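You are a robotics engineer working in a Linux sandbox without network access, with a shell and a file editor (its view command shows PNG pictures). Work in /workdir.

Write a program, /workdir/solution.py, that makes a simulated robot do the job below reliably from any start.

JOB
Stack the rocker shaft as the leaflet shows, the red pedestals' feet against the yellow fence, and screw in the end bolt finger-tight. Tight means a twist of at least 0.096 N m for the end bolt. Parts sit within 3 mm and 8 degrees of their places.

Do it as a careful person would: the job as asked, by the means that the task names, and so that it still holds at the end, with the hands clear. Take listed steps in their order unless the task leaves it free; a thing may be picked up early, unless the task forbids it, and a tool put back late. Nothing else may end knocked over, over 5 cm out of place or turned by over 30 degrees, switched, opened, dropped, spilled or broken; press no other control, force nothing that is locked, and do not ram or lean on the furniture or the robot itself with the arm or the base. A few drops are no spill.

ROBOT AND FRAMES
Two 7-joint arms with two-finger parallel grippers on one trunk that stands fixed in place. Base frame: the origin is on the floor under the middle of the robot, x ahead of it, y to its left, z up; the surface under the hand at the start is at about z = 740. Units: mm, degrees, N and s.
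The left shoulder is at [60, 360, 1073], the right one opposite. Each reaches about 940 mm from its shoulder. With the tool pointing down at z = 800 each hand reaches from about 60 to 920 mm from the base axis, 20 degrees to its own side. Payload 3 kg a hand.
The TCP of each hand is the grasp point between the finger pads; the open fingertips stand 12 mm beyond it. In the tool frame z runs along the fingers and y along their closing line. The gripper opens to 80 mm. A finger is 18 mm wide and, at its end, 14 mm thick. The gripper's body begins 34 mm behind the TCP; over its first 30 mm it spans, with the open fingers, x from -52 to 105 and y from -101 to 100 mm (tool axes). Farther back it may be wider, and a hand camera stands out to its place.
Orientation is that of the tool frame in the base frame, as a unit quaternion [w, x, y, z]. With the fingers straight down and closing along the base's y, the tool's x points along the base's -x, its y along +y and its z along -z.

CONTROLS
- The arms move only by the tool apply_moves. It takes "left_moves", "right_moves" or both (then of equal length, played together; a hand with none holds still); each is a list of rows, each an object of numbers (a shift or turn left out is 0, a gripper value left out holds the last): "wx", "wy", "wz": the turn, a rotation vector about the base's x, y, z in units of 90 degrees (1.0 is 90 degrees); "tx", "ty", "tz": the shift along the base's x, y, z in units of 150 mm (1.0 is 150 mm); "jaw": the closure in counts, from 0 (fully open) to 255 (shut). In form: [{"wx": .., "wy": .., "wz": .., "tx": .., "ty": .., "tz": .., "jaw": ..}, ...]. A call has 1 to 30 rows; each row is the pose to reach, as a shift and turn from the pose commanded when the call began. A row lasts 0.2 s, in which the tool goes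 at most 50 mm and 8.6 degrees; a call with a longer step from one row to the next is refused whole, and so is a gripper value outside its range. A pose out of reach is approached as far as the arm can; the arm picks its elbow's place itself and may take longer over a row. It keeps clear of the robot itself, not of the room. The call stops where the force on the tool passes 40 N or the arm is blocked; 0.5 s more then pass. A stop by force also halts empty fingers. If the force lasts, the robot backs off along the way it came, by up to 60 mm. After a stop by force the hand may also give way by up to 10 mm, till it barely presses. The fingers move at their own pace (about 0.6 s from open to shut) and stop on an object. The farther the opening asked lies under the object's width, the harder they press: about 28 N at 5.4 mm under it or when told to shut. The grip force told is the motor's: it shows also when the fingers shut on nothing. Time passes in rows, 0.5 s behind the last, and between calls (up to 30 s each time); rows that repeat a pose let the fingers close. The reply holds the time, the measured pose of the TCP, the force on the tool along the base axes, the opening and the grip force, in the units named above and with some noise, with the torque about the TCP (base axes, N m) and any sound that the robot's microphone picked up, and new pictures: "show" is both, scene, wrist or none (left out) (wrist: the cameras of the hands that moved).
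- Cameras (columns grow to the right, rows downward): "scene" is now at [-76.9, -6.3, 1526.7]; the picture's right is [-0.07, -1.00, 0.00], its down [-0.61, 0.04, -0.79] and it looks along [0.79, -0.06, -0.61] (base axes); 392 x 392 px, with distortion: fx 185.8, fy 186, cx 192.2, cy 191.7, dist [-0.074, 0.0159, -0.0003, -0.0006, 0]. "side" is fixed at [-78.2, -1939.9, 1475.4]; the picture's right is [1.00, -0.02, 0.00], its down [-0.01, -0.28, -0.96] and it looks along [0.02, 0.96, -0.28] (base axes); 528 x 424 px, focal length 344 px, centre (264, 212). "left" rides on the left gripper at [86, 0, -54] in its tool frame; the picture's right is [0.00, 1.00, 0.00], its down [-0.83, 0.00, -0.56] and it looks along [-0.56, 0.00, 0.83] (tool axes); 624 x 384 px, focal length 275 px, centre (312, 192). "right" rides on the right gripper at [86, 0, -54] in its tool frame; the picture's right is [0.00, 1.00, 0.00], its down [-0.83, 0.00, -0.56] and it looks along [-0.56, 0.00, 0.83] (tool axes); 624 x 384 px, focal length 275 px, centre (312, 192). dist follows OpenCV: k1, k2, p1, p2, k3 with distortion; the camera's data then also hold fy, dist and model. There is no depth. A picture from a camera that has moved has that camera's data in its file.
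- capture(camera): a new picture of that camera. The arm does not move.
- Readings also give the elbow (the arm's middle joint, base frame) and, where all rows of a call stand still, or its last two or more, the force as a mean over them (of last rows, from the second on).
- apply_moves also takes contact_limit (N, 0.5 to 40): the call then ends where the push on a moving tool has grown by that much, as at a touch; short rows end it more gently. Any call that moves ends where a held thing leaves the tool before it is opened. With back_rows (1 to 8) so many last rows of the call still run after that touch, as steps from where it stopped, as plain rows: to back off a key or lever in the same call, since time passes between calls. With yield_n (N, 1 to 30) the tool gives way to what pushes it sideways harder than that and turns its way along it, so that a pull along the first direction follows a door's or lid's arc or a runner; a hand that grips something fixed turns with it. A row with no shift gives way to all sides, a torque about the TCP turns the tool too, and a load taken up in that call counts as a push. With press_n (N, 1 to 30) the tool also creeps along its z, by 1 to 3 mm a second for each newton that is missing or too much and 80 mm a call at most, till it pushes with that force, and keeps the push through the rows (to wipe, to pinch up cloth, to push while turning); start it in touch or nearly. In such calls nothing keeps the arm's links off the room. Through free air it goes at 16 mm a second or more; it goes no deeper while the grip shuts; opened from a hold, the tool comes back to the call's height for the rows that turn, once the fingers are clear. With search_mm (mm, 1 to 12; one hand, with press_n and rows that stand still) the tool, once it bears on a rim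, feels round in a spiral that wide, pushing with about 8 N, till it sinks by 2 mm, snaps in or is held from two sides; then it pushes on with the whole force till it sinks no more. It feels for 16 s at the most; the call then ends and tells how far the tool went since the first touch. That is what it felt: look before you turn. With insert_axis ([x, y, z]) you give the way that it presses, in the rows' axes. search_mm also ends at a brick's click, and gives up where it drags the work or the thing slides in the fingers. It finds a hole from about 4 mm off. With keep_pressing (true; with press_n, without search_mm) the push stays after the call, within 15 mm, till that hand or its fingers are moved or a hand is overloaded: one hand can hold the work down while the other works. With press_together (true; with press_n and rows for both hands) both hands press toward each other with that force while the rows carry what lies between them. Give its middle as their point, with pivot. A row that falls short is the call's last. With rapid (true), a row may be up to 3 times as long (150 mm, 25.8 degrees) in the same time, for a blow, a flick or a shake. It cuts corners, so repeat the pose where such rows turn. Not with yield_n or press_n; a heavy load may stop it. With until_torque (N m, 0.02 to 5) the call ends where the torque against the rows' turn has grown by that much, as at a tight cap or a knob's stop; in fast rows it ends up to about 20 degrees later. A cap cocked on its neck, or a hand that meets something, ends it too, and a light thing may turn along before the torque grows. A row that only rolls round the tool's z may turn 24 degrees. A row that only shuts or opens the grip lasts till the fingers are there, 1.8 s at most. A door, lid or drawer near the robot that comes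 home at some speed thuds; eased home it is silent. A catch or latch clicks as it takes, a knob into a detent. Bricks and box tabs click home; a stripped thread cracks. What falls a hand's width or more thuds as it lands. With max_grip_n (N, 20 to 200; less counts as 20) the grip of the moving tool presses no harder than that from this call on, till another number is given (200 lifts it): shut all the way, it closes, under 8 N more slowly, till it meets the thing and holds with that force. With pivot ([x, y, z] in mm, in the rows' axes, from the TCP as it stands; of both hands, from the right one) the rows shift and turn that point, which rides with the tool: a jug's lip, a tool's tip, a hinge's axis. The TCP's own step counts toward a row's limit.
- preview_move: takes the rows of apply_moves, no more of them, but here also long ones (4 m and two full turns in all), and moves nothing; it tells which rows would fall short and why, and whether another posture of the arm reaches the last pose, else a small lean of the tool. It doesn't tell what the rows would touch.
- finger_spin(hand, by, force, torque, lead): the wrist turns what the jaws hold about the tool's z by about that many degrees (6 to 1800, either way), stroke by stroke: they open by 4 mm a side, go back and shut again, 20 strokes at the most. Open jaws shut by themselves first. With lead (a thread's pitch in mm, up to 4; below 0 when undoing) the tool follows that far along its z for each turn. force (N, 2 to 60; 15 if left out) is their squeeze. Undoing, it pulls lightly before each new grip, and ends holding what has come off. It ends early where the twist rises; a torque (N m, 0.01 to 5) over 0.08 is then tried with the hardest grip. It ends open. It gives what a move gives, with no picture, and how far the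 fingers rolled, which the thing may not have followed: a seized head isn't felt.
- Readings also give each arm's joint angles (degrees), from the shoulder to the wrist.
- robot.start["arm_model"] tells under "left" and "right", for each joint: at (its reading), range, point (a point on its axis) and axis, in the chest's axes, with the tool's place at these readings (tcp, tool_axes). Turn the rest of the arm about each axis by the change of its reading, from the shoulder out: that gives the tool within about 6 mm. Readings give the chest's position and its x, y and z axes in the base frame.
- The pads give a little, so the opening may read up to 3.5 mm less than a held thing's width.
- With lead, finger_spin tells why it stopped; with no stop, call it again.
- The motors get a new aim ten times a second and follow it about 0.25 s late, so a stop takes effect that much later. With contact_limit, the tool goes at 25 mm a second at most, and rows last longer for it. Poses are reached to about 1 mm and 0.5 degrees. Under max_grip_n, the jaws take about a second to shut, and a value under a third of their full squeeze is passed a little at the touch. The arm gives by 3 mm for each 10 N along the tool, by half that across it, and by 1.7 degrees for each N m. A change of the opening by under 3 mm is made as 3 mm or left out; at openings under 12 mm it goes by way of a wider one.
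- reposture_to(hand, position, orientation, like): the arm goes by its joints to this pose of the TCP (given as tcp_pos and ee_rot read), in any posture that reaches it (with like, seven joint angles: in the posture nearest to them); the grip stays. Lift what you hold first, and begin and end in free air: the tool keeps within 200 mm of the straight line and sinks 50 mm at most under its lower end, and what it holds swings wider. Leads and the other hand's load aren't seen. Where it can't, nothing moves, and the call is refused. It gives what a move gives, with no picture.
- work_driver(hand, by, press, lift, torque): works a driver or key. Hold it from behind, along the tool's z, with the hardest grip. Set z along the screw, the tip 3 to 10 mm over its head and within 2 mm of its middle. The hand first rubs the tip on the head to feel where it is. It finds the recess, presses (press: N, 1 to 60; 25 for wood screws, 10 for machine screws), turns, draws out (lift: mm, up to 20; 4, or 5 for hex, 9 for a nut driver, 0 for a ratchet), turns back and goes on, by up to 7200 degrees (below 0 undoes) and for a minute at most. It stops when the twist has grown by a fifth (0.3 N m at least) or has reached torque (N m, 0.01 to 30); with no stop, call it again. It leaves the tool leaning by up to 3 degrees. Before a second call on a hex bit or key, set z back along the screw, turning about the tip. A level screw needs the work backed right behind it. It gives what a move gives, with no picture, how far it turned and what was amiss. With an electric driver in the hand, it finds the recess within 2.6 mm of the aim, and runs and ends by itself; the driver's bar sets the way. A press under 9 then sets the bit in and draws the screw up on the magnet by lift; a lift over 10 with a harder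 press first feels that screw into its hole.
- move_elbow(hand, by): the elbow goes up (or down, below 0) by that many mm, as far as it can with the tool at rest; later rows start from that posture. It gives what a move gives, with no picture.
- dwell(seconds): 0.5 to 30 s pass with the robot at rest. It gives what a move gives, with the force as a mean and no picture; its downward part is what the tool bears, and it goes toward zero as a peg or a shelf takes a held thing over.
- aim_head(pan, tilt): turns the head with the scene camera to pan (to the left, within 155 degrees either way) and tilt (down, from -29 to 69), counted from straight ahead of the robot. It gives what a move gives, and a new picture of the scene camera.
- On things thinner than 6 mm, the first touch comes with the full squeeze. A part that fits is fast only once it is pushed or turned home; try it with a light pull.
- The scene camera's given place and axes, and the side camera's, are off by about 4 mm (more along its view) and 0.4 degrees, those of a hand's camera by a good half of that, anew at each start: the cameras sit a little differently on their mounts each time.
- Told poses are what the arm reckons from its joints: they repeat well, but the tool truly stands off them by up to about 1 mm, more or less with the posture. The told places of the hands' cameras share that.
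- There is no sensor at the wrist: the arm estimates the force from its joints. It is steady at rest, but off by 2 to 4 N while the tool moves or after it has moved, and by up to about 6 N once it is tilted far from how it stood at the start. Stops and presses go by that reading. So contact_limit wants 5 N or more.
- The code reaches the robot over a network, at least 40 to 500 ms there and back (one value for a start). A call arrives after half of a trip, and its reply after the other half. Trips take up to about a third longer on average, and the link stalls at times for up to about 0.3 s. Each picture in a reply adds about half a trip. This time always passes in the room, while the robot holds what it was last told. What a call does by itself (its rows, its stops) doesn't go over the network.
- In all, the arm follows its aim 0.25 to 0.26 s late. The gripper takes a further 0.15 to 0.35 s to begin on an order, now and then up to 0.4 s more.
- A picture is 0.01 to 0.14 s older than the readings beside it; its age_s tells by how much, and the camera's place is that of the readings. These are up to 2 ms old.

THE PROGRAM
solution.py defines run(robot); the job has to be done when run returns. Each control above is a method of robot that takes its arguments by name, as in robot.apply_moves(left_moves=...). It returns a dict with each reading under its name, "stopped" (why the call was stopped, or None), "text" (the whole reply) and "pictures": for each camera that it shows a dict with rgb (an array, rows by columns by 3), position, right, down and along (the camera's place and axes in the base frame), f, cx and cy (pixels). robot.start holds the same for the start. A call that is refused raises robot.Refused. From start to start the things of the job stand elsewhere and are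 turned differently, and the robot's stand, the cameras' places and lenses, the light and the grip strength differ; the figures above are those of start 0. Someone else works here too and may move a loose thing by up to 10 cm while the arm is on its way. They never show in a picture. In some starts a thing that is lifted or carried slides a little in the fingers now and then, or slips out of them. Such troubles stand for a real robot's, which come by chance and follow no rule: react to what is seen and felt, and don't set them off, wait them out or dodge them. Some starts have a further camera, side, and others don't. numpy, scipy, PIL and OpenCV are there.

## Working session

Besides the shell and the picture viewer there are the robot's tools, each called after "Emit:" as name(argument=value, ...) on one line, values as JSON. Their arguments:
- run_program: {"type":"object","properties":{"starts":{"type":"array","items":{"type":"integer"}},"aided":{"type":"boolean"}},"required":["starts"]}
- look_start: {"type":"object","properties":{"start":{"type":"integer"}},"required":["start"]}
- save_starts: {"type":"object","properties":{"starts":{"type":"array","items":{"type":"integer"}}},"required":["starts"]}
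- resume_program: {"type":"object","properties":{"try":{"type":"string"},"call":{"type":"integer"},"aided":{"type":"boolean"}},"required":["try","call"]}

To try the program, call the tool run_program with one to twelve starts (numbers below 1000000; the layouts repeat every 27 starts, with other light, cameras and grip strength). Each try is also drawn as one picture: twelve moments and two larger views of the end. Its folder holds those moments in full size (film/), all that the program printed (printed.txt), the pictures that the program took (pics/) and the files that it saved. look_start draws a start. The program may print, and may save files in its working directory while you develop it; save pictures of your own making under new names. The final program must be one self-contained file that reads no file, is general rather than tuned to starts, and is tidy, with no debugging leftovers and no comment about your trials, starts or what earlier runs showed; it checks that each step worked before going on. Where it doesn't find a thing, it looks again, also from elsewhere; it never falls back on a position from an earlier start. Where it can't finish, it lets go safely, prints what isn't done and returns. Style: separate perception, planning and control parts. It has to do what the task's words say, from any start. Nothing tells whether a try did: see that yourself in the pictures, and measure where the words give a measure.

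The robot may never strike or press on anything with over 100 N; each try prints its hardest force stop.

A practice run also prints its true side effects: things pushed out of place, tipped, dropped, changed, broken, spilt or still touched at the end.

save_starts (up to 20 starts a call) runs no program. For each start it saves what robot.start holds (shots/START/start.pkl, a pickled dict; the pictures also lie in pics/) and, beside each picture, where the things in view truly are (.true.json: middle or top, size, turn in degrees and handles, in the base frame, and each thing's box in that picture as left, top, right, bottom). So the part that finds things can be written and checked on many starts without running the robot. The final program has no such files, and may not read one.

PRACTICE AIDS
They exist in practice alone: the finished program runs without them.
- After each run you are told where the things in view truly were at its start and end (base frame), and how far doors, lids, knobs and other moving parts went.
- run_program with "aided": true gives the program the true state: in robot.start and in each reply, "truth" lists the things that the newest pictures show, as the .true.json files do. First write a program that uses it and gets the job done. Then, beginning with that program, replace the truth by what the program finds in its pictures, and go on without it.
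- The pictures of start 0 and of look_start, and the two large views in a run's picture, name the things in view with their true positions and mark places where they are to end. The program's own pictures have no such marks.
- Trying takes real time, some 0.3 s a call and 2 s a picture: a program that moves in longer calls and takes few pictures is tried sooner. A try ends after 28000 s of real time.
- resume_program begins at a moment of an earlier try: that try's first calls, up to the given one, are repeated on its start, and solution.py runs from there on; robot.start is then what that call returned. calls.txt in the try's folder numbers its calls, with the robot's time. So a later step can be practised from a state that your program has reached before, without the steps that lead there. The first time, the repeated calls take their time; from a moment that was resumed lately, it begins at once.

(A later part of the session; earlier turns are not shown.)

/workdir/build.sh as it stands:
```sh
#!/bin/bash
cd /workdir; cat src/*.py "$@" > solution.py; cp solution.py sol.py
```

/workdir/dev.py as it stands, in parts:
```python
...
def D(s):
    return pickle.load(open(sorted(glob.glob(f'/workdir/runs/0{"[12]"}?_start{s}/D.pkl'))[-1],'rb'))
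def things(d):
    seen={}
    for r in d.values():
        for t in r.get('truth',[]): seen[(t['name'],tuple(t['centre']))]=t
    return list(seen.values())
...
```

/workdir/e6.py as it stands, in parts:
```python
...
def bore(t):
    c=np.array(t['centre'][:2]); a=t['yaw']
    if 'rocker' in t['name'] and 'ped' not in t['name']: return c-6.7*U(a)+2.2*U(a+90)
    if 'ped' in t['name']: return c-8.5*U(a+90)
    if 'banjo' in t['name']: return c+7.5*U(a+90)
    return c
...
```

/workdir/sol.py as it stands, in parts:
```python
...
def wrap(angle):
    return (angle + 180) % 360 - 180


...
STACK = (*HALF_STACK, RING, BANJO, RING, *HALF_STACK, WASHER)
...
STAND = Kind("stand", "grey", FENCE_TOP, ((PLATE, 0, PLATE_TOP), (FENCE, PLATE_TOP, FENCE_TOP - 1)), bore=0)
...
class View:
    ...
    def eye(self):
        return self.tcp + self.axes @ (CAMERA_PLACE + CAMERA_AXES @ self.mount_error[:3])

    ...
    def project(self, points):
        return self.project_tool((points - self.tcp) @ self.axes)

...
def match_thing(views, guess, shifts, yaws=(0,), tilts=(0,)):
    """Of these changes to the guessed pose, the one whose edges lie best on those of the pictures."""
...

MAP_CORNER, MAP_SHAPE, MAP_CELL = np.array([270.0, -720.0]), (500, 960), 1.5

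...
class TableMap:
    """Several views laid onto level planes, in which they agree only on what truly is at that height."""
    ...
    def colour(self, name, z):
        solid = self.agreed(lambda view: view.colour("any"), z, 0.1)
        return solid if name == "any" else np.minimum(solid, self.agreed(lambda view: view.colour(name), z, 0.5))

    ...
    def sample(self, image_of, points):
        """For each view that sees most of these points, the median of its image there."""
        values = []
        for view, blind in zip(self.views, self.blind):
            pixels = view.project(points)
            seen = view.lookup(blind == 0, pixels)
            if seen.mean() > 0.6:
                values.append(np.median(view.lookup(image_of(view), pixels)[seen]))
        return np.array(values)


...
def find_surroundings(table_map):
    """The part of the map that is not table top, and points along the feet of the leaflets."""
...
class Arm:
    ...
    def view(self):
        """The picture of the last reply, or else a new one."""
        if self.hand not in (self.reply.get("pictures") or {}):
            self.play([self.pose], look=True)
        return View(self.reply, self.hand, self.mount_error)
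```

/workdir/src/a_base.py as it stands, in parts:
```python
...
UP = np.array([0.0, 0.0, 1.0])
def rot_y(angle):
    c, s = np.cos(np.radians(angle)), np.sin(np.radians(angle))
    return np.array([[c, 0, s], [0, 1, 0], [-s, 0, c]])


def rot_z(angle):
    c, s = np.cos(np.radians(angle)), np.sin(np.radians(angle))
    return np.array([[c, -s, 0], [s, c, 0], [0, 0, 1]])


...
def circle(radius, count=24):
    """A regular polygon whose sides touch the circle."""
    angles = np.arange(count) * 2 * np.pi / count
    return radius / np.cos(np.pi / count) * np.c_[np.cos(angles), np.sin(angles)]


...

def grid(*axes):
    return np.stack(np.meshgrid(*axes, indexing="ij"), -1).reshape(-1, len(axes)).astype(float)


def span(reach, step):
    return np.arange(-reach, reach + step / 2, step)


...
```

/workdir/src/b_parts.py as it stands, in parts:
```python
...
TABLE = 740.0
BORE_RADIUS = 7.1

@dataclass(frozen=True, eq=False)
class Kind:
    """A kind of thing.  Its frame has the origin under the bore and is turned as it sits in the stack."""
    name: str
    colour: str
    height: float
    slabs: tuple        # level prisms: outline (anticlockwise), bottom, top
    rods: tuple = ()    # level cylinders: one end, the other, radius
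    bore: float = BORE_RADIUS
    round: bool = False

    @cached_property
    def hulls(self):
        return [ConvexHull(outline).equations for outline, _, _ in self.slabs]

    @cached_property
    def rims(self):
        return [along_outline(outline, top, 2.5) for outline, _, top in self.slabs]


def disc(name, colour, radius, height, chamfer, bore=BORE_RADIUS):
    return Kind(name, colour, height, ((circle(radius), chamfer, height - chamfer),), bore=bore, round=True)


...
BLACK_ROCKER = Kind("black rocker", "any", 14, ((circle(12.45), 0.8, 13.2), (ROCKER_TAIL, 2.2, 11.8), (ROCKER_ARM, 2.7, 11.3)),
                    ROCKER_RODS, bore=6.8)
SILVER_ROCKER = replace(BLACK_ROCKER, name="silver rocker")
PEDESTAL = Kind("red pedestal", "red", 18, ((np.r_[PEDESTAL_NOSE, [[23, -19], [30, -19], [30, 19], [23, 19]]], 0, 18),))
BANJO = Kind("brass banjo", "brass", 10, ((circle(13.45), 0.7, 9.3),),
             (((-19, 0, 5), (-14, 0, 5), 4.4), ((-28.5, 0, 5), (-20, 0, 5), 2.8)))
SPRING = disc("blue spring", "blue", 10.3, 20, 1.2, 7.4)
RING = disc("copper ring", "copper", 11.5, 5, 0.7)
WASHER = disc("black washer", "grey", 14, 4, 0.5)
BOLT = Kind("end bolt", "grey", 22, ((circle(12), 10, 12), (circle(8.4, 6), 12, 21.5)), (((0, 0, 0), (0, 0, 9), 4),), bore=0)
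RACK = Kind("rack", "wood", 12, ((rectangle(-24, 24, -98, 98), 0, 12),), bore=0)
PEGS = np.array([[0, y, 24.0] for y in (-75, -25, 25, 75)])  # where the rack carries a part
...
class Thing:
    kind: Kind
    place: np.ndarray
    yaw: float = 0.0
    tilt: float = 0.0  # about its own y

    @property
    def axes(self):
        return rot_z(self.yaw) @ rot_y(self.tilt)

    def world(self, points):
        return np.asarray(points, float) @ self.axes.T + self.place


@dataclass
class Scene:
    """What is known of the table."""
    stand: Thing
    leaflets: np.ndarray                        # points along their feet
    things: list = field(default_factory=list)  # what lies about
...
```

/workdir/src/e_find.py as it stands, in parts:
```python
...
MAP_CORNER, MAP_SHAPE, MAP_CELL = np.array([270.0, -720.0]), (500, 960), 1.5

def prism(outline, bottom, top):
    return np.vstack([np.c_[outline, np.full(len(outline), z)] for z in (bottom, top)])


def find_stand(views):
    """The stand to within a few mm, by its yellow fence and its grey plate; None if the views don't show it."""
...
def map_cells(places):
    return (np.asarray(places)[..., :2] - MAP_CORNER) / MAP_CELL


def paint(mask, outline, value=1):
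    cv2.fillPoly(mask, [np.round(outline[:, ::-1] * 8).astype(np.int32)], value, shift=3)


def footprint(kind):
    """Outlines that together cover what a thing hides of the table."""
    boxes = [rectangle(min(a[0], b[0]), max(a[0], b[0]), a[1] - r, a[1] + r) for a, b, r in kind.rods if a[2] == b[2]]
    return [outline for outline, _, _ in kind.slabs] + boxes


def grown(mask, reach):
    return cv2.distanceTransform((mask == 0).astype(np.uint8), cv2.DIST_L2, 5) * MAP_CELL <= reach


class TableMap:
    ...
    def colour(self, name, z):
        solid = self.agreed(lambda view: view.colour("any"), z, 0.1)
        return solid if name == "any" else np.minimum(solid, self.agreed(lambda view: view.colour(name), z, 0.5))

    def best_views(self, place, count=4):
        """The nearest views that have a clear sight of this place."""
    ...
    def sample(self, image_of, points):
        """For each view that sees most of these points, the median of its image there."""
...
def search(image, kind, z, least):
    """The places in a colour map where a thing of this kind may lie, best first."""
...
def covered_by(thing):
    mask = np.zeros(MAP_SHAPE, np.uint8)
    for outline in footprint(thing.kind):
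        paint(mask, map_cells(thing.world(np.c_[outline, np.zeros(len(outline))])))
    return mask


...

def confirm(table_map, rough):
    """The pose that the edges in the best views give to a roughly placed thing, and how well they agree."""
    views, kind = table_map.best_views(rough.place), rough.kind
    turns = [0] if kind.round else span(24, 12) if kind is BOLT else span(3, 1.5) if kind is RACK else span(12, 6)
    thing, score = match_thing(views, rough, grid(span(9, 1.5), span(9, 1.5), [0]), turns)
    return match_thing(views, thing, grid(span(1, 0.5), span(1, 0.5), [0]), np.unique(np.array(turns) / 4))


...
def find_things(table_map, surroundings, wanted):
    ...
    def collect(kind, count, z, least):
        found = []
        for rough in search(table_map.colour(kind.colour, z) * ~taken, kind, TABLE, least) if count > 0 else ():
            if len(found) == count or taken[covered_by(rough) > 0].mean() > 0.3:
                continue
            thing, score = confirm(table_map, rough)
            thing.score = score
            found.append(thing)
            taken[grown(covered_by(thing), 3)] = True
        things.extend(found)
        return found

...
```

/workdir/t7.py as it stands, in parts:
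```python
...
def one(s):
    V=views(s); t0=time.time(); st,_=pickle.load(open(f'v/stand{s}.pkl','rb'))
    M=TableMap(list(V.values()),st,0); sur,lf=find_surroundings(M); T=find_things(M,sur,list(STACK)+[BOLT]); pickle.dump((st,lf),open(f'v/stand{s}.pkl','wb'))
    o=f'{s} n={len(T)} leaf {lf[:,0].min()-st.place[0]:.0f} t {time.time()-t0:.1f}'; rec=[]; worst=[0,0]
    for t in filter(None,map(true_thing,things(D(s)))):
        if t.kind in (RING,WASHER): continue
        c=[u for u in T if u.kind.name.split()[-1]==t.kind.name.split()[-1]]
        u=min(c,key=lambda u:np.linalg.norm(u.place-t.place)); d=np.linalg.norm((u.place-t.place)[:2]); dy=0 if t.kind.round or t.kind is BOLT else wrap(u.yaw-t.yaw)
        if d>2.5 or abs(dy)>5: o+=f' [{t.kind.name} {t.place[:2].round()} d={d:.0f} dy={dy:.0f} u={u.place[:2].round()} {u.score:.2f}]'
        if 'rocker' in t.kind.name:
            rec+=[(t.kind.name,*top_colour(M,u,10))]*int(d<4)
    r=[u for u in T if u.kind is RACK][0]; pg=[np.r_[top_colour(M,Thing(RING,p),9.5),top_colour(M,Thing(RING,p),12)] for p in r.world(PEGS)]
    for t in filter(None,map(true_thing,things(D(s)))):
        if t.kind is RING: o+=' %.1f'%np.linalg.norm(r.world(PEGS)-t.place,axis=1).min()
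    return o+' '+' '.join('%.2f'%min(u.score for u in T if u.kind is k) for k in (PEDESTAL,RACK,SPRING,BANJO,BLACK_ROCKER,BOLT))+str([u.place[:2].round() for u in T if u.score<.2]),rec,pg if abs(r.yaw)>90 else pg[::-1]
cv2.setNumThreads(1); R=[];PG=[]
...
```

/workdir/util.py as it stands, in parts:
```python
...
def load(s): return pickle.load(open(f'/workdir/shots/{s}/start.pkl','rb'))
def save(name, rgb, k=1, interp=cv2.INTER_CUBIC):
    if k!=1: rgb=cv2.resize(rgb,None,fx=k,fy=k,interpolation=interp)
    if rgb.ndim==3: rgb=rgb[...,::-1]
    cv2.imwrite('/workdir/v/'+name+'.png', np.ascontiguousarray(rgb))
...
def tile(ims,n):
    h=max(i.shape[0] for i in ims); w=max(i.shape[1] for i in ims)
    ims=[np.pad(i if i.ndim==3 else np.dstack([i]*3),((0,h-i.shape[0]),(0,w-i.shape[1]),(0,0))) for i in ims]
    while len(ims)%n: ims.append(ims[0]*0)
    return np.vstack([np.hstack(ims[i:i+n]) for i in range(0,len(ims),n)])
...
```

```bash
cd /workdir && python3 - <<'E'
s=open('/workdir/src/b_parts.py').read()
s=s.replace("(circle(8.4, 6), 12, 21.5)","(circle(8.4, 6)[::-1, ::-1], 12, 21.5)")
s=s.replace('''    round: bool = False
''','''    round: bool = False
    falls: tuple = ()   # the other ways in which it can lie: tilt, spin
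''',1)
s=s.replace('''    @cached_property
    def rims(self):''','''    @cached_property
    def corners(self):
        rods = [np.add(end, radius * way) for *ends, radius in self.rods for end in ends for way in np.r_[np.eye(3), -np.eye(3)]
                if abs(way @ np.subtract(*ends)) < 1e-6]
        return np.vstack([prism(*slab) for slab in self.slabs] + rods)

    @cached_property
    def rims(self):''')
s=s.replace("ROCKER_RODS, bore=6.8)","ROCKER_RODS, bore=6.8, falls=((180, 0),))")
s=s.replace("[23, 19]]], 0, 18),))","[23, 19]]], 0, 18),),\n                falls=((90, 0), (90, 103.8)))")
s=s.replace('SPRING = disc("blue spring", "blue", 10.3, 20, 1.2, 7.4)','SPRING = replace(disc("blue spring", "blue", 10.3, 20, 1.2), bore=7.4, falls=((90, 0),))')
s=s.replace("chamfer, bore=BORE_RADIUS):","chamfer):").replace("bore=bore, round=True","round=True")
s=s.replace("(((0, 0, 0), (0, 0, 9), 4),), bore=0)","(((0, 0, 0), (0, 0, 9), 4),),\n            bore=0, falls=((109, 0), (51, 0), (180, 0)))")
s=s.replace('''    tilt: float = 0.0  # about its own y

    @property
    def axes(self):
        return rot_z(self.yaw) @ rot_y(self.tilt)
''','''    tilt: float = 0.0
    spin: float = 0.0

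    @property
    def axes(self):
        return rot_z(self.yaw) @ rot_y(self.tilt) @ rot_z(self.spin)

    @property
    def middle(self):
        return self.world(self.kind.height / 2 * UP)

    @property
    def upright(self):
        return abs(self.tilt) < 25
''')
s=s.replace('''@dataclass
class Scene:''','''def resting(kind, middle, yaw, tilt=0.0, spin=0.0):
    """A thing that lies on the table with its middle at this x and y."""
    thing = Thing(kind, np.zeros(3), yaw, tilt, spin)
    return replace(thing, place=np.r_[middle[:2] - thing.middle[:2], TABLE - thing.world(kind.corners)[:, 2].min().round()])


@dataclass
class Scene:''')
open('/workdir/src/b_parts.py','w').write(s)
s=open('/workdir/src/e_find.py').read()
pr='''def prism(outline, bottom, top):
    return np.vstack([np.c_[outline, np.full(len(outline), z)] for z in (bottom, top)])


'''
s=s.replace(pr,'')
a=open('/workdir/src/a_base.py').read().replace("def grid(",pr+"def grid("); open('/workdir/src/a_base.py','w').write(a)
s=s.replace('''    for outline in footprint(thing.kind):
        paint(mask, map_cells(thing.world(np.c_[outline, np.zeros(len(outline))])))
    return mask
''','''    for outline in footprint(thing.kind) if thing.upright else [None]:
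        corners = map_cells(thing.world(thing.kind.corners if outline is None else prism(outline, 0, 0)))
        paint(mask, corners[ConvexHull(corners).vertices])
    return mask > 0
''')
a=s.index('def confirm(')
s=s[:a]+'''def confirm(views, rough):
    """The pose that the edges in these views give to a roughly placed thing, and how well they agree."""
    kind = rough.kind
    turns = span(3, 1.5) if kind is RACK else span(12, 6) if not rough.upright else \\
        [0] if kind.round else span(24, 12) if kind is BOLT else span(12, 6)
    thing, _ = match_thing(views, rough, grid(span(9, 1.5), span(9, 1.5), [0]), turns)
    return match_thing(views, thing, grid(span(1, 0.5), span(1, 0.5), [0]), np.array(turns) / 4)


def fallen_pose(views, kind, middle):
    """The best of the poses, other than upright, in which a thing may lie about here."""
    shifts = grid(span(14, 2), span(14, 2), [0])
    trials = [match_thing(views[:2], resting(kind, middle, yaw, *fall), shifts)
              for fall in kind.falls for yaw in range(-180, 180, 15)]
    trials.sort(key=lambda trial: -trial[1])
    return max((confirm(views, thing) for thing, _ in trials[:3]), key=lambda trial: trial[1])


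def top_colour(table_map, thing, radius):
    """Lightness and warmth of a thing's top, on a circle round its bore."""
    points = thing.world(np.c_[circle(radius), np.full(24, thing.kind.height * (1 if thing.upright else 0))])
    return [np.median(values) if len(values) else 0.0 for values in
            (table_map.sample(lambda view: view.light, points), table_map.sample(lambda view: view.warm, points))]


class Finder:
    """Explains the table map thing by thing, the plainest colours first."""

    def __init__(self, table_map, surroundings):
        self.map = table_map
        self.taken = grown(surroundings, 6) | grown(covered_by(table_map.stand), 1.5)
        self.things = []

    def keep(self, thing):
        self.things.append(thing)
        self.taken |= grown(covered_by(thing), 3)

    def collect(self, kind, count, height):
        """Keep up to `count` things of this kind from the table top; they show best at this height."""
        image = self.map.colour(kind.colour, TABLE + height) if count > 0 else np.zeros(MAP_SHAPE, np.float32)
        found = []
        for rough in search(image * ~self.taken, kind, TABLE, 0.3)[:count + 6]:
            if len(found) == count or self.taken[covered_by(rough)].mean() > 0.3:
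                continue
            views = self.map.best_views(rough.place)
            thing, score = confirm(views, rough)
            if kind.falls and score < SURE_MATCH[kind.colour]:
                thing, score = max((thing, score), fallen_pose(views, kind, rough.middle), key=lambda trial: trial[1])
            thing.score = score
            if score > LEAST_MATCH:
                found.append(thing)
                self.keep(thing)
        return found

    def collect_from_pegs(self, rack):
        for place in rack.world(PEGS):
            views = self.map.best_views(place)
            out = []
            for kind in (RING, WASHER):
                thing, score = match_thing(views, Thing(kind, place), grid(span(3, 0.5), span(3, 0.5), [0]))
                out += [score, top_colour(self.map, thing, 9.5)[1] - top_colour(self.map, thing, 20)[1]]
            self.pegs.append(out)


SURE_MATCH = {"red": 0.65, "blue": 0.5, "any": 0.45, "grey": 0.5}
LEAST_MATCH = 0.25


def find_things(table_map, surroundings, wanted):
    """The rack, and of each kind as many parts as the list `wanted` holds, if the map shows so many."""
    finder = Finder(table_map, surroundings)
    finder.collect(PEDESTAL, wanted.count(PEDESTAL), 18)
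    finder.pegs = table_map.pegs = []
    for rack in finder.collect(RACK, 1, 12):
        finder.collect_from_pegs(rack)
    finder.collect(SPRING, wanted.count(SPRING), 15)
    finder.collect(BANJO, wanted.count(BANJO), 9)
    rockers = finder.collect(BLACK_ROCKER, wanted.count(BLACK_ROCKER) + wanted.count(SILVER_ROCKER), 12)
    finder.collect(BOLT, wanted.count(BOLT), 14)
    return finder.things
'''
s=s.replace("taken[covered_by(rough) > 0]","taken[covered_by(rough)]")
open('/workdir/src/e_find.py','w').write(s)
s=open('/workdir/t7.py').read()
s=s.replace("d>2.5 or","d>4 or").replace("        u=min(c,","        if not c: o+=' MISSING '+t.kind.name+str(t.place); continue\n        u=min(c,")
s=s.replace("pg=[np.r_[top_colour(M,Thing(RING,p),9.5),top_colour(M,Thing(RING,p),12)] for p in r.world(PEGS)]","pg=M.pegs")
s=s.replace("min(u.score for u in T if u.kind is k)","min([u.score for u in T if u.kind is k]+[9])").replace("str([u.place[:2].round() for u in T if u.score<.2])","str([(u.kind.name,u.yaw,u.tilt) for u in T if u.tilt])+str([(t['yaw'],t['tilt']) for t in things(D(s)) if t['tilt']])")
s=s.replace("leaf {lf[:,0].min()-st.place[0]:.0f}","leaf {lf[:,0].min()-st.place[0]:.0f}@{lf[lf[:,0].argmin(),1]:.0f}").replace("d=np.linalg.norm((u.place-t.place)[:2]);","d=np.linalg.norm((u.place-t.place)[:2])*(t.tilt==0);")
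s=s.replace("        if t.kind is RING: o+=' %.1f'%np.linalg.norm(r.world(PEGS)-t.place,axis=1).min()","        pass")
open('/workdir/t7.py','w').write(s)
E
./build.sh; export OMP_NUM_THREADS=1; time python3 t7.py
```

```text
0 n=17 leaf 178@-207 t 7.8 0.81 0.77 0.65 0.76 0.56 0.61[][]
1 n=16 leaf 148@-338 t 9.6 [black rocker [795.  68.] d=86 dy=-145 u=[709.  76.] 0.56] 0.78 0.71 0.65 0.71 0.51 0.43[][]
2 n=15 leaf 155@-18 t 9.5 [black rocker [751.  28.] d=70 dy=-65 u=[816.   1.] 0.60] [black rocker [808. 166.] d=80 dy=130 u=[733. 194.] 0.65] 0.78 0.69 0.61 0.72 0.55 0.49[][]
3 n=16 leaf 161@-536 t 9.4 [black rocker [752. 134.] d=63 dy=74 u=[814. 146.] 0.57] 0.80 0.68 0.63 0.76 0.55 0.49[][]
4 n=17 leaf 172@202 t 8.5 0.79 0.70 0.61 0.75 0.42 0.28[('end bolt', np.float64(-115.5), 51)][(20.0, 109)]
5 n=17 leaf 174@-36 t 8.2 0.79 0.67 0.51 0.75 0.54 0.45[][]
6 n=17 leaf 151@-45 t 8.7 0.77 0.74 0.59 0.71 0.59 0.47[('end bolt', np.float64(61.5), 51)][]
7 n=16 leaf 163@225 t 7.9 [black rocker [787. 167.] d=123 dy=-94 u=[668. 138.] 0.66] 0.80 0.72 0.57 0.76 0.55 0.46[][]
8 n=17 leaf 142@-468 t 7.6 0.76 0.67 0.58 0.65 0.45 0.37[('end bolt', np.float64(54.0), 51)][]
9 n=17 leaf 90@670 t 6.2 0.73 0.75 0.59 0.74 0.54 0.51[][]
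10 n=16 leaf 153@-86 t 7.5 [black rocker [548. 289.] d=99 dy=-33 u=[647. 292.] 0.64] 0.78 0.75 0.61 0.70 0.53 0.50[][]
11 n=17 leaf 177@-536 t 6.7 0.76 0.76 0.62 0.76 0.56 0.53[][]
12 n=17 leaf 175@-518 t 7.9 0.81 0.65 0.66 0.72 0.54 0.44[][]
13 n=15 leaf 140@418 t 9.1 [black rocker [745.  89.] d=61 dy=-171 u=[805.  76.] 0.61] [black rocker [810. 245.] d=82 dy=144 u=[730. 226.] 0.62] 0.77 0.69 0.53 0.74 0.57 0.46[][]
14 n=16 leaf 140@-180 t 7.6 [black rocker [795.  70.] d=125 dy=-92 u=[816. 194.] 0.59] 0.80 0.73 0.63 0.66 0.52 0.45[][]
15 n=16 leaf 173@374 t 7.6 [black rocker [733.  95.] d=88 dy=148 u=[756. 180.] 0.68] 0.79 0.75 0.57 0.73 0.53 0.26[][]
16 n=17 leaf 173@140 t 8.2 0.80 0.71 0.60 0.71 0.57 0.45[][]
17 n=16 leaf 172@-531 t 8.7 [black rocker [778.  83.] d=74 dy=168 u=[839. 124.] 0.55] 0.73 0.76 0.67 0.75 0.53 0.45[][]
18 n=15 leaf 162@482 t 8.9 [black rocker [739. 166.] d=82 dy=-112 u=[662. 190.] 0.55] [black rocker [807. 234.] d=87 dy=-16 u=[746. 296.] 0.62] 0.76 0.77 0.67 0.73 0.54 0.33[('end bolt', np.float64(-51.0), 109)][]
19 n=17 leaf 90@662 t 6.1 0.81 0.74 0.62 0.74 0.52 0.46[][]
20 n=17 leaf 139@144 t 6.8 [brass banjo [ 453. -268.] d=1 dy=-6 u=[ 453. -267.] 0.78] 0.72 0.76 0.69 0.78 0.54 0.49[][]
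21 n=17 leaf 83@500 t 8.0 [end bolt [ 582. -290.] d=296 dy=0 u=[ 293. -352.] 0.40] 0.73 0.66 0.60 0.75 0.50 0.40[('end bolt', np.float64(-126.0), 51)][]
22 n=16 leaf 167@117 t 5.6 MISSING brass banjo[ 571.14 -260.7   740.  ] 0.78 0.76 0.67 9.00 0.55 0.51[][]
23 n=17 leaf 173@279 t 6.0 0.79 0.69 0.64 0.70 0.49 0.49[][]
24 n=15 leaf 159@-180 t 9.0 [black rocker [628. 188.] d=76 dy=-88 u=[701. 167.] 0.65] [black rocker [679.  52.] d=101 dy=88 u=[578.  42.] 0.59] 0.81 0.74 0.60 0.72 0.57 0.48[][]
25 n=14 leaf 159@549 t 7.8 [black rocker [477.  52.] d=155 dy=159 u=[606. -35.] 0.60] [black rocker [736.  90.] d=97 dy=-138 u=[652. 136.] 0.57] [black rocker [787. 211.] d=58 dy=14 u=[730. 200.] 0.61] 0.76 0.69 0.60 0.70 0.57 0.48[('end bolt', np.float64(48.0), 51)][]
26 n=17 leaf 161@-544 t 8.8 0.76 0.75 0.56 0.70 0.51 0.40[][]
black [-1.29  0.05] [0.13 0.08]
silver [0.04 0.02] [0.92 0.08]
[[ 0.5   0.07  0.46  0.08]
 [ 0.5   0.01  0.42  0.01]
 [ 0.59 -0.18  0.61 -0.18]
 [ 0.21  0.02  0.26  0.01]]
[[ 0.65  0.15  0.57  0.15]
 [ 0.7   0.13  0.57  0.13]
 [ 0.68 -0.13  0.75 -0.12]
 [ 0.35  0.2   0.36  0.15]]
real	1m53.220s
user	3m32.487s
sys	0m2.761s
```

```bash
cd /workdir && cat > t10.py <<'E'
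from dev import *
from sol import *
from multiprocessing import Pool
def one(s):
    V=views(s); st,_=pickle.load(open(f'v/stand{s}.pkl','rb')); M=TableMap(list(V.values()),st,0); rec=[]
    for t in filter(None,map(true_thing,things(D(s)))):
        if t.tilt: continue
        r={BANJO:10.3,SPRING:9,BOLT:5,RING:9.4}.get(t.kind,9.8)
        u=confirm(M.best_views(t.place),t)[0]; P=u.world(np.c_[circle(r),np.full(24,t.kind.height)])
        rec.append((s,t.kind.name,*[np.sort(M.sample(lambda v:getattr(v,n),P)) for n in ('light','purple','warm')]))
    return rec
with Pool(2) as p: R=sum(p.map(one,range(27)),[])
pickle.dump(R,open('v/col.pkl','wb'))
for n in sorted({r[1] for r in R}):
    a=np.array([[np.quantile(x,q) for x,qs in zip(r[2:],((0,.25,.5),(.5,),(.5,))) for q in qs] for r in R if r[1]==n]); print(n,len(a),a.min(0),a.max(0))
for q in (0,.25,.5):
    print(q,sorted(round(min(np.quantile(r[2],q) for r in R if r[0]==s and 'silver' in r[1])-max(np.quantile(r[2],q) for r in R if r[0]==s and 'black r' in r[1]),2).item() for s in range(27))[:8])
print([r for r in R if r[0]==22 and 'banjo' in r[1]])
E
export OMP_NUM_THREADS=1; python3 t10.py
```

```text
black rocker 102 [-1.55 -1.41 -1.31  0.1   0.05] [-0.46  0.16  0.17  0.16  0.08]
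black washer 9 [-0.82 -0.6  -0.54  0.14  0.06] [-0.47 -0.08 -0.03  0.15  0.08]
blue spring 54 [-0.51 -0.44 -0.41  0.05 -0.27] [ 0.21  0.27  0.32  0.1  -0.16]
brass banjo 27 [-0.16 -0.15 -0.03 -0.03  0.11] [0.51 0.87 0.89 0.06 0.41]
copper ring 54 [-0.52 -0.46 -0.4   0.12  0.25] [-0.16  0.43  0.48  0.19  0.39]
end bolt 4 [0.35 0.6  0.6  0.13 0.  ] [0.6  0.78 0.82 0.14 0.02]
red pedestal 108 [-0.47 -0.37 -0.36  0.3   0.23] [-0.05  0.08  0.13  0.39  0.36]
silver rocker 108 [-0.18 -0.08  0.05  0.11  0.02] [0.6  0.83 0.92 0.15 0.08]
0 [0.6100000143051147, 0.6899999976158142, 0.8399999737739563, 0.8500000238418579, 0.8600000143051147, 0.8799999952316284, 0.9300000071525574, 0.9300000071525574]
0.25 [0.019999999552965164, 0.03999999910593033, 0.05999999865889549, 0.14000000059604645, 0.27000001072883606, 0.30000001192092896, 0.3700000047683716, 0.4099999964237213]
0.5 [-0.029999999329447746, -0.009999999776482582, 0.019999999552965164, 0.05999999865889549, 0.07999999821186066, 0.2199999988079071, 0.2199999988079071, 0.2800000011920929]
[(22, 'brass banjo', array([0.23, 0.63, 0.64, 0.69, 0.69, 0.69, 0.75], dtype=float32), array([-0.01,  0.03,  0.03,  0.06,  0.08,  0.08,  0.1 ], dtype=float32), array([0.05, 0.08, 0.09, 0.11, 0.13, 0.15, 0.36], dtype=float32))]
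```

```bash
cd /workdir && python3 - <<'E'
s=open('/workdir/src/e_find.py').read()
s=s.replace("view.colour(name), z, 0.5))","view.colour(name), z, 0.7))")
s=s.replace("MAP_CORNER, MAP_SHAPE, MAP_CELL = np.array([270.0, -720.0]), (500, 960), 1.5","MAP_CORNER, MAP_SHAPE, MAP_CELL = np.array([315.0, -660.0]), (470, 880), 1.5")
a=s.index('def top_colour(')
s=s[:a]+'''class Finder:
    """Explains the table map thing by thing."""

    def __init__(self, table_map, surroundings):
        self.map = table_map
        self.taken = grown(surroundings, 6) | grown(covered_by(table_map.stand), 1.5)
        self.things = []

    def is_free(self, thing):
        return self.taken[covered_by(thing)].mean() < 0.45

    def keep_best(self, trials, count, least):
        kept = []
        for thing, score in sorted(trials, key=lambda trial: -trial[1]):
            if len(kept) < count and score > least and self.is_free(thing):
                thing.score = score
                kept.append(thing)
                self.taken |= grown(covered_by(thing), 2)
        self.things += kept
        return kept

    def collect(self, kind, count, height):
        """Keep up to `count` things of this kind from the table top; they show best at this height."""
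        if count <= 0:
            return []
        image = self.map.colour(kind.colour, TABLE + height)
        roughs = search(image * ~self.taken, kind, TABLE, 0.25 if kind.round or kind is BOLT else 0.4)[:3 * count + 3]
        kept = self.keep_best([confirm(self.map.best_views(rough.place), rough) for rough in roughs], count, kind.sure)
        if len(kept) < count:
            roughs = search(image * ~self.taken, SPRING, TABLE, 0.15)[:count - len(kept) + 2]
            trials = [any_pose(self.map.best_views(rough.place), kind, rough.place) for rough in roughs]
            kept += self.keep_best(trials, count - len(kept), 0.24)
        return kept

    def top(self, channel, thing, radius):
        """What each view shows in this channel on a circle round the bore."""
        points = thing.middle + np.c_[circle(radius), np.full(24, thing.kind.height / 2)]
        return np.nan_to_num(self.map.sample(lambda view: getattr(view, channel), points))

    def collect_from_pegs(self, rack):
        for place in rack.world(PEGS):
            views, shifts = self.map.best_views(place), grid(span(3, 0.5), span(3, 0.5), [0])
            peg = Thing(RING, place)
            duller = np.median(self.top("warm", peg, 20)) - np.median(self.top("warm", peg, 10)) > 0.06
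            thing, score = match_thing(views, Thing(WASHER if duller else RING, place), shifts)
            thing.score = score
            if score > thing.kind.sure:
                self.things.append(thing)

    def tell_rockers_apart(self, rockers, blacks, silvers):
        """Glare can make a black rocker look pale, so each counts as dark as its darkest view."""
        shades = [self.top("light", rocker, 9.8).min() for rocker in rockers]
        for rank, index in enumerate(np.argsort(shades)):
            black = rank < blacks if len(rockers) == blacks + silvers else shades[index] < -0.32
            rockers[index].kind = BLACK_ROCKER if black else SILVER_ROCKER


def find_things(table_map, surroundings, wanted):
    """The rack, and of each kind as many parts as the list `wanted` holds, if the map shows so many."""
    finder = Finder(table_map, surroundings)
    finder.collect(PEDESTAL, wanted.count(PEDESTAL), 18)
    for rack in finder.collect(RACK, 1, 12):
        finder.collect_from_pegs(rack)
    finder.collect(SPRING, wanted.count(SPRING), 15)
    blacks, silvers = wanted.count(BLACK_ROCKER), wanted.count(SILVER_ROCKER)
    finder.tell_rockers_apart(finder.collect(BLACK_ROCKER, blacks + silvers, 12), blacks, silvers)
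    for kind, height in ((BANJO, 9), (RING, 4), (BOLT, 14), (WASHER, 4)):
        finder.collect(kind, wanted.count(kind) - sum(thing.kind is kind for thing in finder.things), height)
    return finder.things
'''
a=s.index('def fallen_pose('); b=s.index('class Finder')
s=s[:a]+'''def any_pose(views, kind, middle):
    """The best of all the poses in which a thing may lie about here."""
    shifts = grid(span(14, 2), span(14, 2), [0])
    trials = [match_thing(views[:2], resting(kind, middle, yaw, *fall), shifts) for fall in ((0, 0), *kind.falls)
              for yaw in range(-180, 180, 360 if kind.round and not fall[0] else 15)]
    trials.sort(key=lambda trial: -trial[1])
    return max((confirm(views, thing) for thing, _ in trials[:4]), key=lambda trial: trial[1])


'''+s[b:]
s=s.replace("        return np.array(values)\n","        return np.array(values or [0.0])\n").replace("np.nan_to_num(self.map.sample(lambda view: getattr(view, channel), points))","self.map.sample(lambda view: getattr(view, channel), points)")
open('/workdir/src/e_find.py','w').write(s)
s=open('/workdir/src/b_parts.py').read()
s=s.replace("tilt, spin\n","tilt, spin\n    sure: float = 0.42  # from this score on, a match of its edges leaves no doubt\n",1)
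s=s.replace("falls=((90, 0), (90, 103.8)))","falls=((90, 0), (90, 103.8)), sure=0.62)").replace("(180, 0)))\nRACK","(180, 0)), sure=0.34)\nRACK")
open('/workdir/src/b_parts.py','w').write(s)
E
cat > t7.py <<'E'
from dev import *
from sol import *
import time,sys
from multiprocessing import Pool
def one(s):
    V=views(s); t0=time.time(); st,_=pickle.load(open(f'v/stand{s}.pkl','rb')); st.kind=STAND
    M=TableMap(list(V.values()),st,0); sur,lf=find_surroundings(M); T=find_things(M,sur,list(STACK)+[BOLT]); pickle.dump((st,lf),open(f'v/stand{s}.pkl','wb'))
    pickle.dump([(t.kind.name,t.place,t.yaw,t.tilt,t.spin) for t in T],open(f'v/things{s}.pkl','wb'))
    o=f'{s} n={len(T)} leaf {lf[:,0].min()-st.place[0]:.0f}@{lf[lf[:,0].argmin(),1]:.0f} t {time.time()-t0:.1f}'
    for t in filter(None,map(true_thing,things(D(s)))):
        c=[u for u in T if u.kind is t.kind]
        if not c: o+=' MISSING '+t.kind.name+str(t.place); continue
        u=min(c,key=lambda u:np.linalg.norm(u.place-t.place)); d=np.linalg.norm((u.place-t.place)[:2]); dy=0 if t.kind.round or t.kind is BOLT else wrap(u.yaw-t.yaw)
        if d>4+8*(t.tilt>0) or abs(dy)>6: o+=f' [{t.kind.name} {t.place[:2].round()} d={d:.0f} dy={dy:.0f} u={u.place[:2].round()} {u.score:.2f}]'
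    return o+' '+' '.join('%.2f'%min([u.score for u in T if u.kind is k]+[9]) for k in (PEDESTAL,SPRING,BANJO,BLACK_ROCKER,SILVER_ROCKER,RING,WASHER,BOLT))+''.join(f' {u.kind.name} {u.yaw:.0f} {u.tilt}' for u in T if u.tilt)
cv2.setNumThreads(1)
with Pool(2) as p:
    for l in p.imap(one,list(map(int,sys.argv[1:])) or range(27)): print(l)
E
./build.sh; export OMP_NUM_THREADS=1; time python3 t7.py
```

```text
0 n=20 leaf 178@-210 t 10.6 0.81 0.65 0.76 0.56 0.60 0.60 0.69 0.61
1 n=20 leaf 148@-336 t 12.8 0.78 0.65 0.71 0.51 0.57 0.58 0.67 0.43
2 n=20 leaf 155@-16 t 10.9 0.78 0.61 0.72 0.58 0.55 0.58 0.72 0.49
3 n=20 leaf 161@-538 t 9.9 0.80 0.63 0.76 0.55 0.56 0.62 0.71 0.49
4 n=20 leaf 106@-498 t 13.1 [end bolt [ 457. -131.] d=366 dy=0 u=[ 345. -480.] 0.35] 0.79 0.61 0.75 0.42 0.57 0.56 0.63 0.35 end bolt -96 51
5 n=20 leaf 174@-34 t 10.0 0.81 0.51 0.75 0.56 0.54 0.52 0.69 0.45
6 n=20 leaf 139@496 t 10.0 0.77 0.59 0.71 0.59 0.62 0.59 0.62 0.43
7 n=20 leaf 163@222 t 9.8 0.80 0.57 0.76 0.56 0.55 0.52 0.66 0.46
8 n=20 leaf 142@-471 t 10.6 0.76 0.58 0.65 0.45 0.56 0.50 0.61 0.35
9 n=20 leaf 179@258 t 9.9 0.73 0.59 0.74 0.54 0.58 0.60 0.66 0.51
10 n=20 leaf 153@-88 t 8.3 0.78 0.61 0.70 0.53 0.60 0.57 0.69 0.50
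11 n=20 leaf 177@-538 t 9.0 0.76 0.62 0.76 0.56 0.56 0.60 0.64 0.53
12 n=20 leaf 73@-597 t 8.2 0.81 0.66 0.72 0.54 0.60 0.54 0.66 0.44
13 n=20 leaf 140@420 t 8.5 0.77 0.53 0.74 0.57 0.61 0.51 0.75 0.46
14 n=20 leaf 140@-178 t 7.4 0.80 0.63 0.66 0.52 0.56 0.55 0.72 0.45
15 n=20 leaf 173@370 t 9.0 0.79 0.57 0.73 0.57 0.53 0.61 0.64 0.24 end bolt -78 180
16 n=20 leaf 173@141 t 11.0 0.80 0.60 0.71 0.57 0.58 0.52 0.70 0.45
17 n=20 leaf 172@-530 t 9.0 0.73 0.67 0.75 0.53 0.57 0.63 0.71 0.45
18 n=20 leaf 162@478 t 14.0 0.78 0.67 0.73 0.54 0.57 0.62 0.65 0.27 end bolt -126 51
19 n=20 leaf 171@-156 t 7.7 0.81 0.62 0.74 0.55 0.52 0.58 0.61 0.46
20 n=20 leaf 139@146 t 12.9 0.72 0.69 0.77 0.54 0.63 0.65 0.64 0.49
21 n=20 leaf 157@15 t 10.6 [end bolt [ 582. -290.] d=11 dy=0 u=[ 574. -298.] 0.37] 0.73 0.60 0.75 0.50 0.59 0.50 0.65 0.37
22 n=20 leaf 167@118 t 11.2 0.78 0.67 0.72 0.55 0.59 0.57 0.67 0.51
23 n=20 leaf 173@280 t 11.5 0.73 0.64 0.70 0.49 0.56 0.52 0.65 0.49
24 n=20 leaf 159@-178 t 9.0 0.81 0.60 0.72 0.52 0.58 0.64 0.61 0.48
25 n=20 leaf 163@20 t 11.9 0.76 0.60 0.70 0.50 0.57 0.53 0.70 0.46
26 n=20 leaf 161@-543 t 8.7 0.76 0.56 0.70 0.51 0.59 0.62 0.61 0.40
real	2m21.674s
user	4m33.904s
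sys	0m2.564s
```

```bash
cd /workdir && cat > t11.py <<'E'
from dev import *
from sol import *
ims=[]
for s in (21,4,15,18):
    print([t for t in things(D(s)) if 'bolt' in t['name']],[t for t in pickle.load(open(f'v/things{s}.pkl','rb')) if t[0] in('rack','end bolt')])
    t=[t for t in things(D(s)) if 'bolt' in t['name']]; p=np.array(t[0]['centre']) if t else [t for t in pickle.load(open(f'v/things{s}.pkl','rb')) if t[0]=='end bolt'][0][1]
    V=views(s)
    for k in ('right_s0','right_s1','right_t0','right_t1'):
        c=V[k].project(p).astype(int); im=np.pad(V[k].rgb.astype(np.uint8),((99,99),(99,99),(0,0)))[c[1]+69:c[1]+129,c[0]+69:c[0]+129]; ims.append(cv2.resize(im,None,fx=3,fy=3,interpolation=cv2.INTER_CUBIC))
save('a',tile(ims,8))
E
python3 t11.py
```

```text
[{'name': 'end bolt', 'centre': [582.0, -290.0, 765.0], 'size': [24.0, 24.0, 22.0], 'yaw': 12.0, 'tilt': 0, 'foot_top_z': [754.0, 776.0]}] [('rack', array([ 558. , -211.5,  740. ]), np.float64(30.125), 0.0, 0.0), ('end bolt', array([ 574.5, -298. ,  740. ]), np.float64(-21.0), 0.0, 0.0)]
[{'name': 'end bolt', 'centre': [457.0, -131.0, 752.0], 'size': [24.0, 24.0, 22.0], 'yaw': 20.0, 'tilt': 109, 'foot_top_z': [737.0, 767.0]}] [('rack', array([431.5,  -7.5, 740. ]), np.float64(13.625), 0.0, 0.0), ('end bolt', array([ 345.  , -479.95,  743.  ]), np.float64(-96.0), 51, 0)]
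[] [('rack', array([ 593. , -196.5,  740. ]), np.float64(2.375), 0.0, 0.0), ('end bolt', array([ 513., -262.,  762.]), np.float64(-78.0), 180, 0)]
[] [('rack', array([ 617. , -162.5,  740. ]), np.float64(0.0), 0.0, 0.0), ('end bolt', array([ 322.04, -508.96,  743.  ]), np.float64(-126.0), 51, 0)]
```

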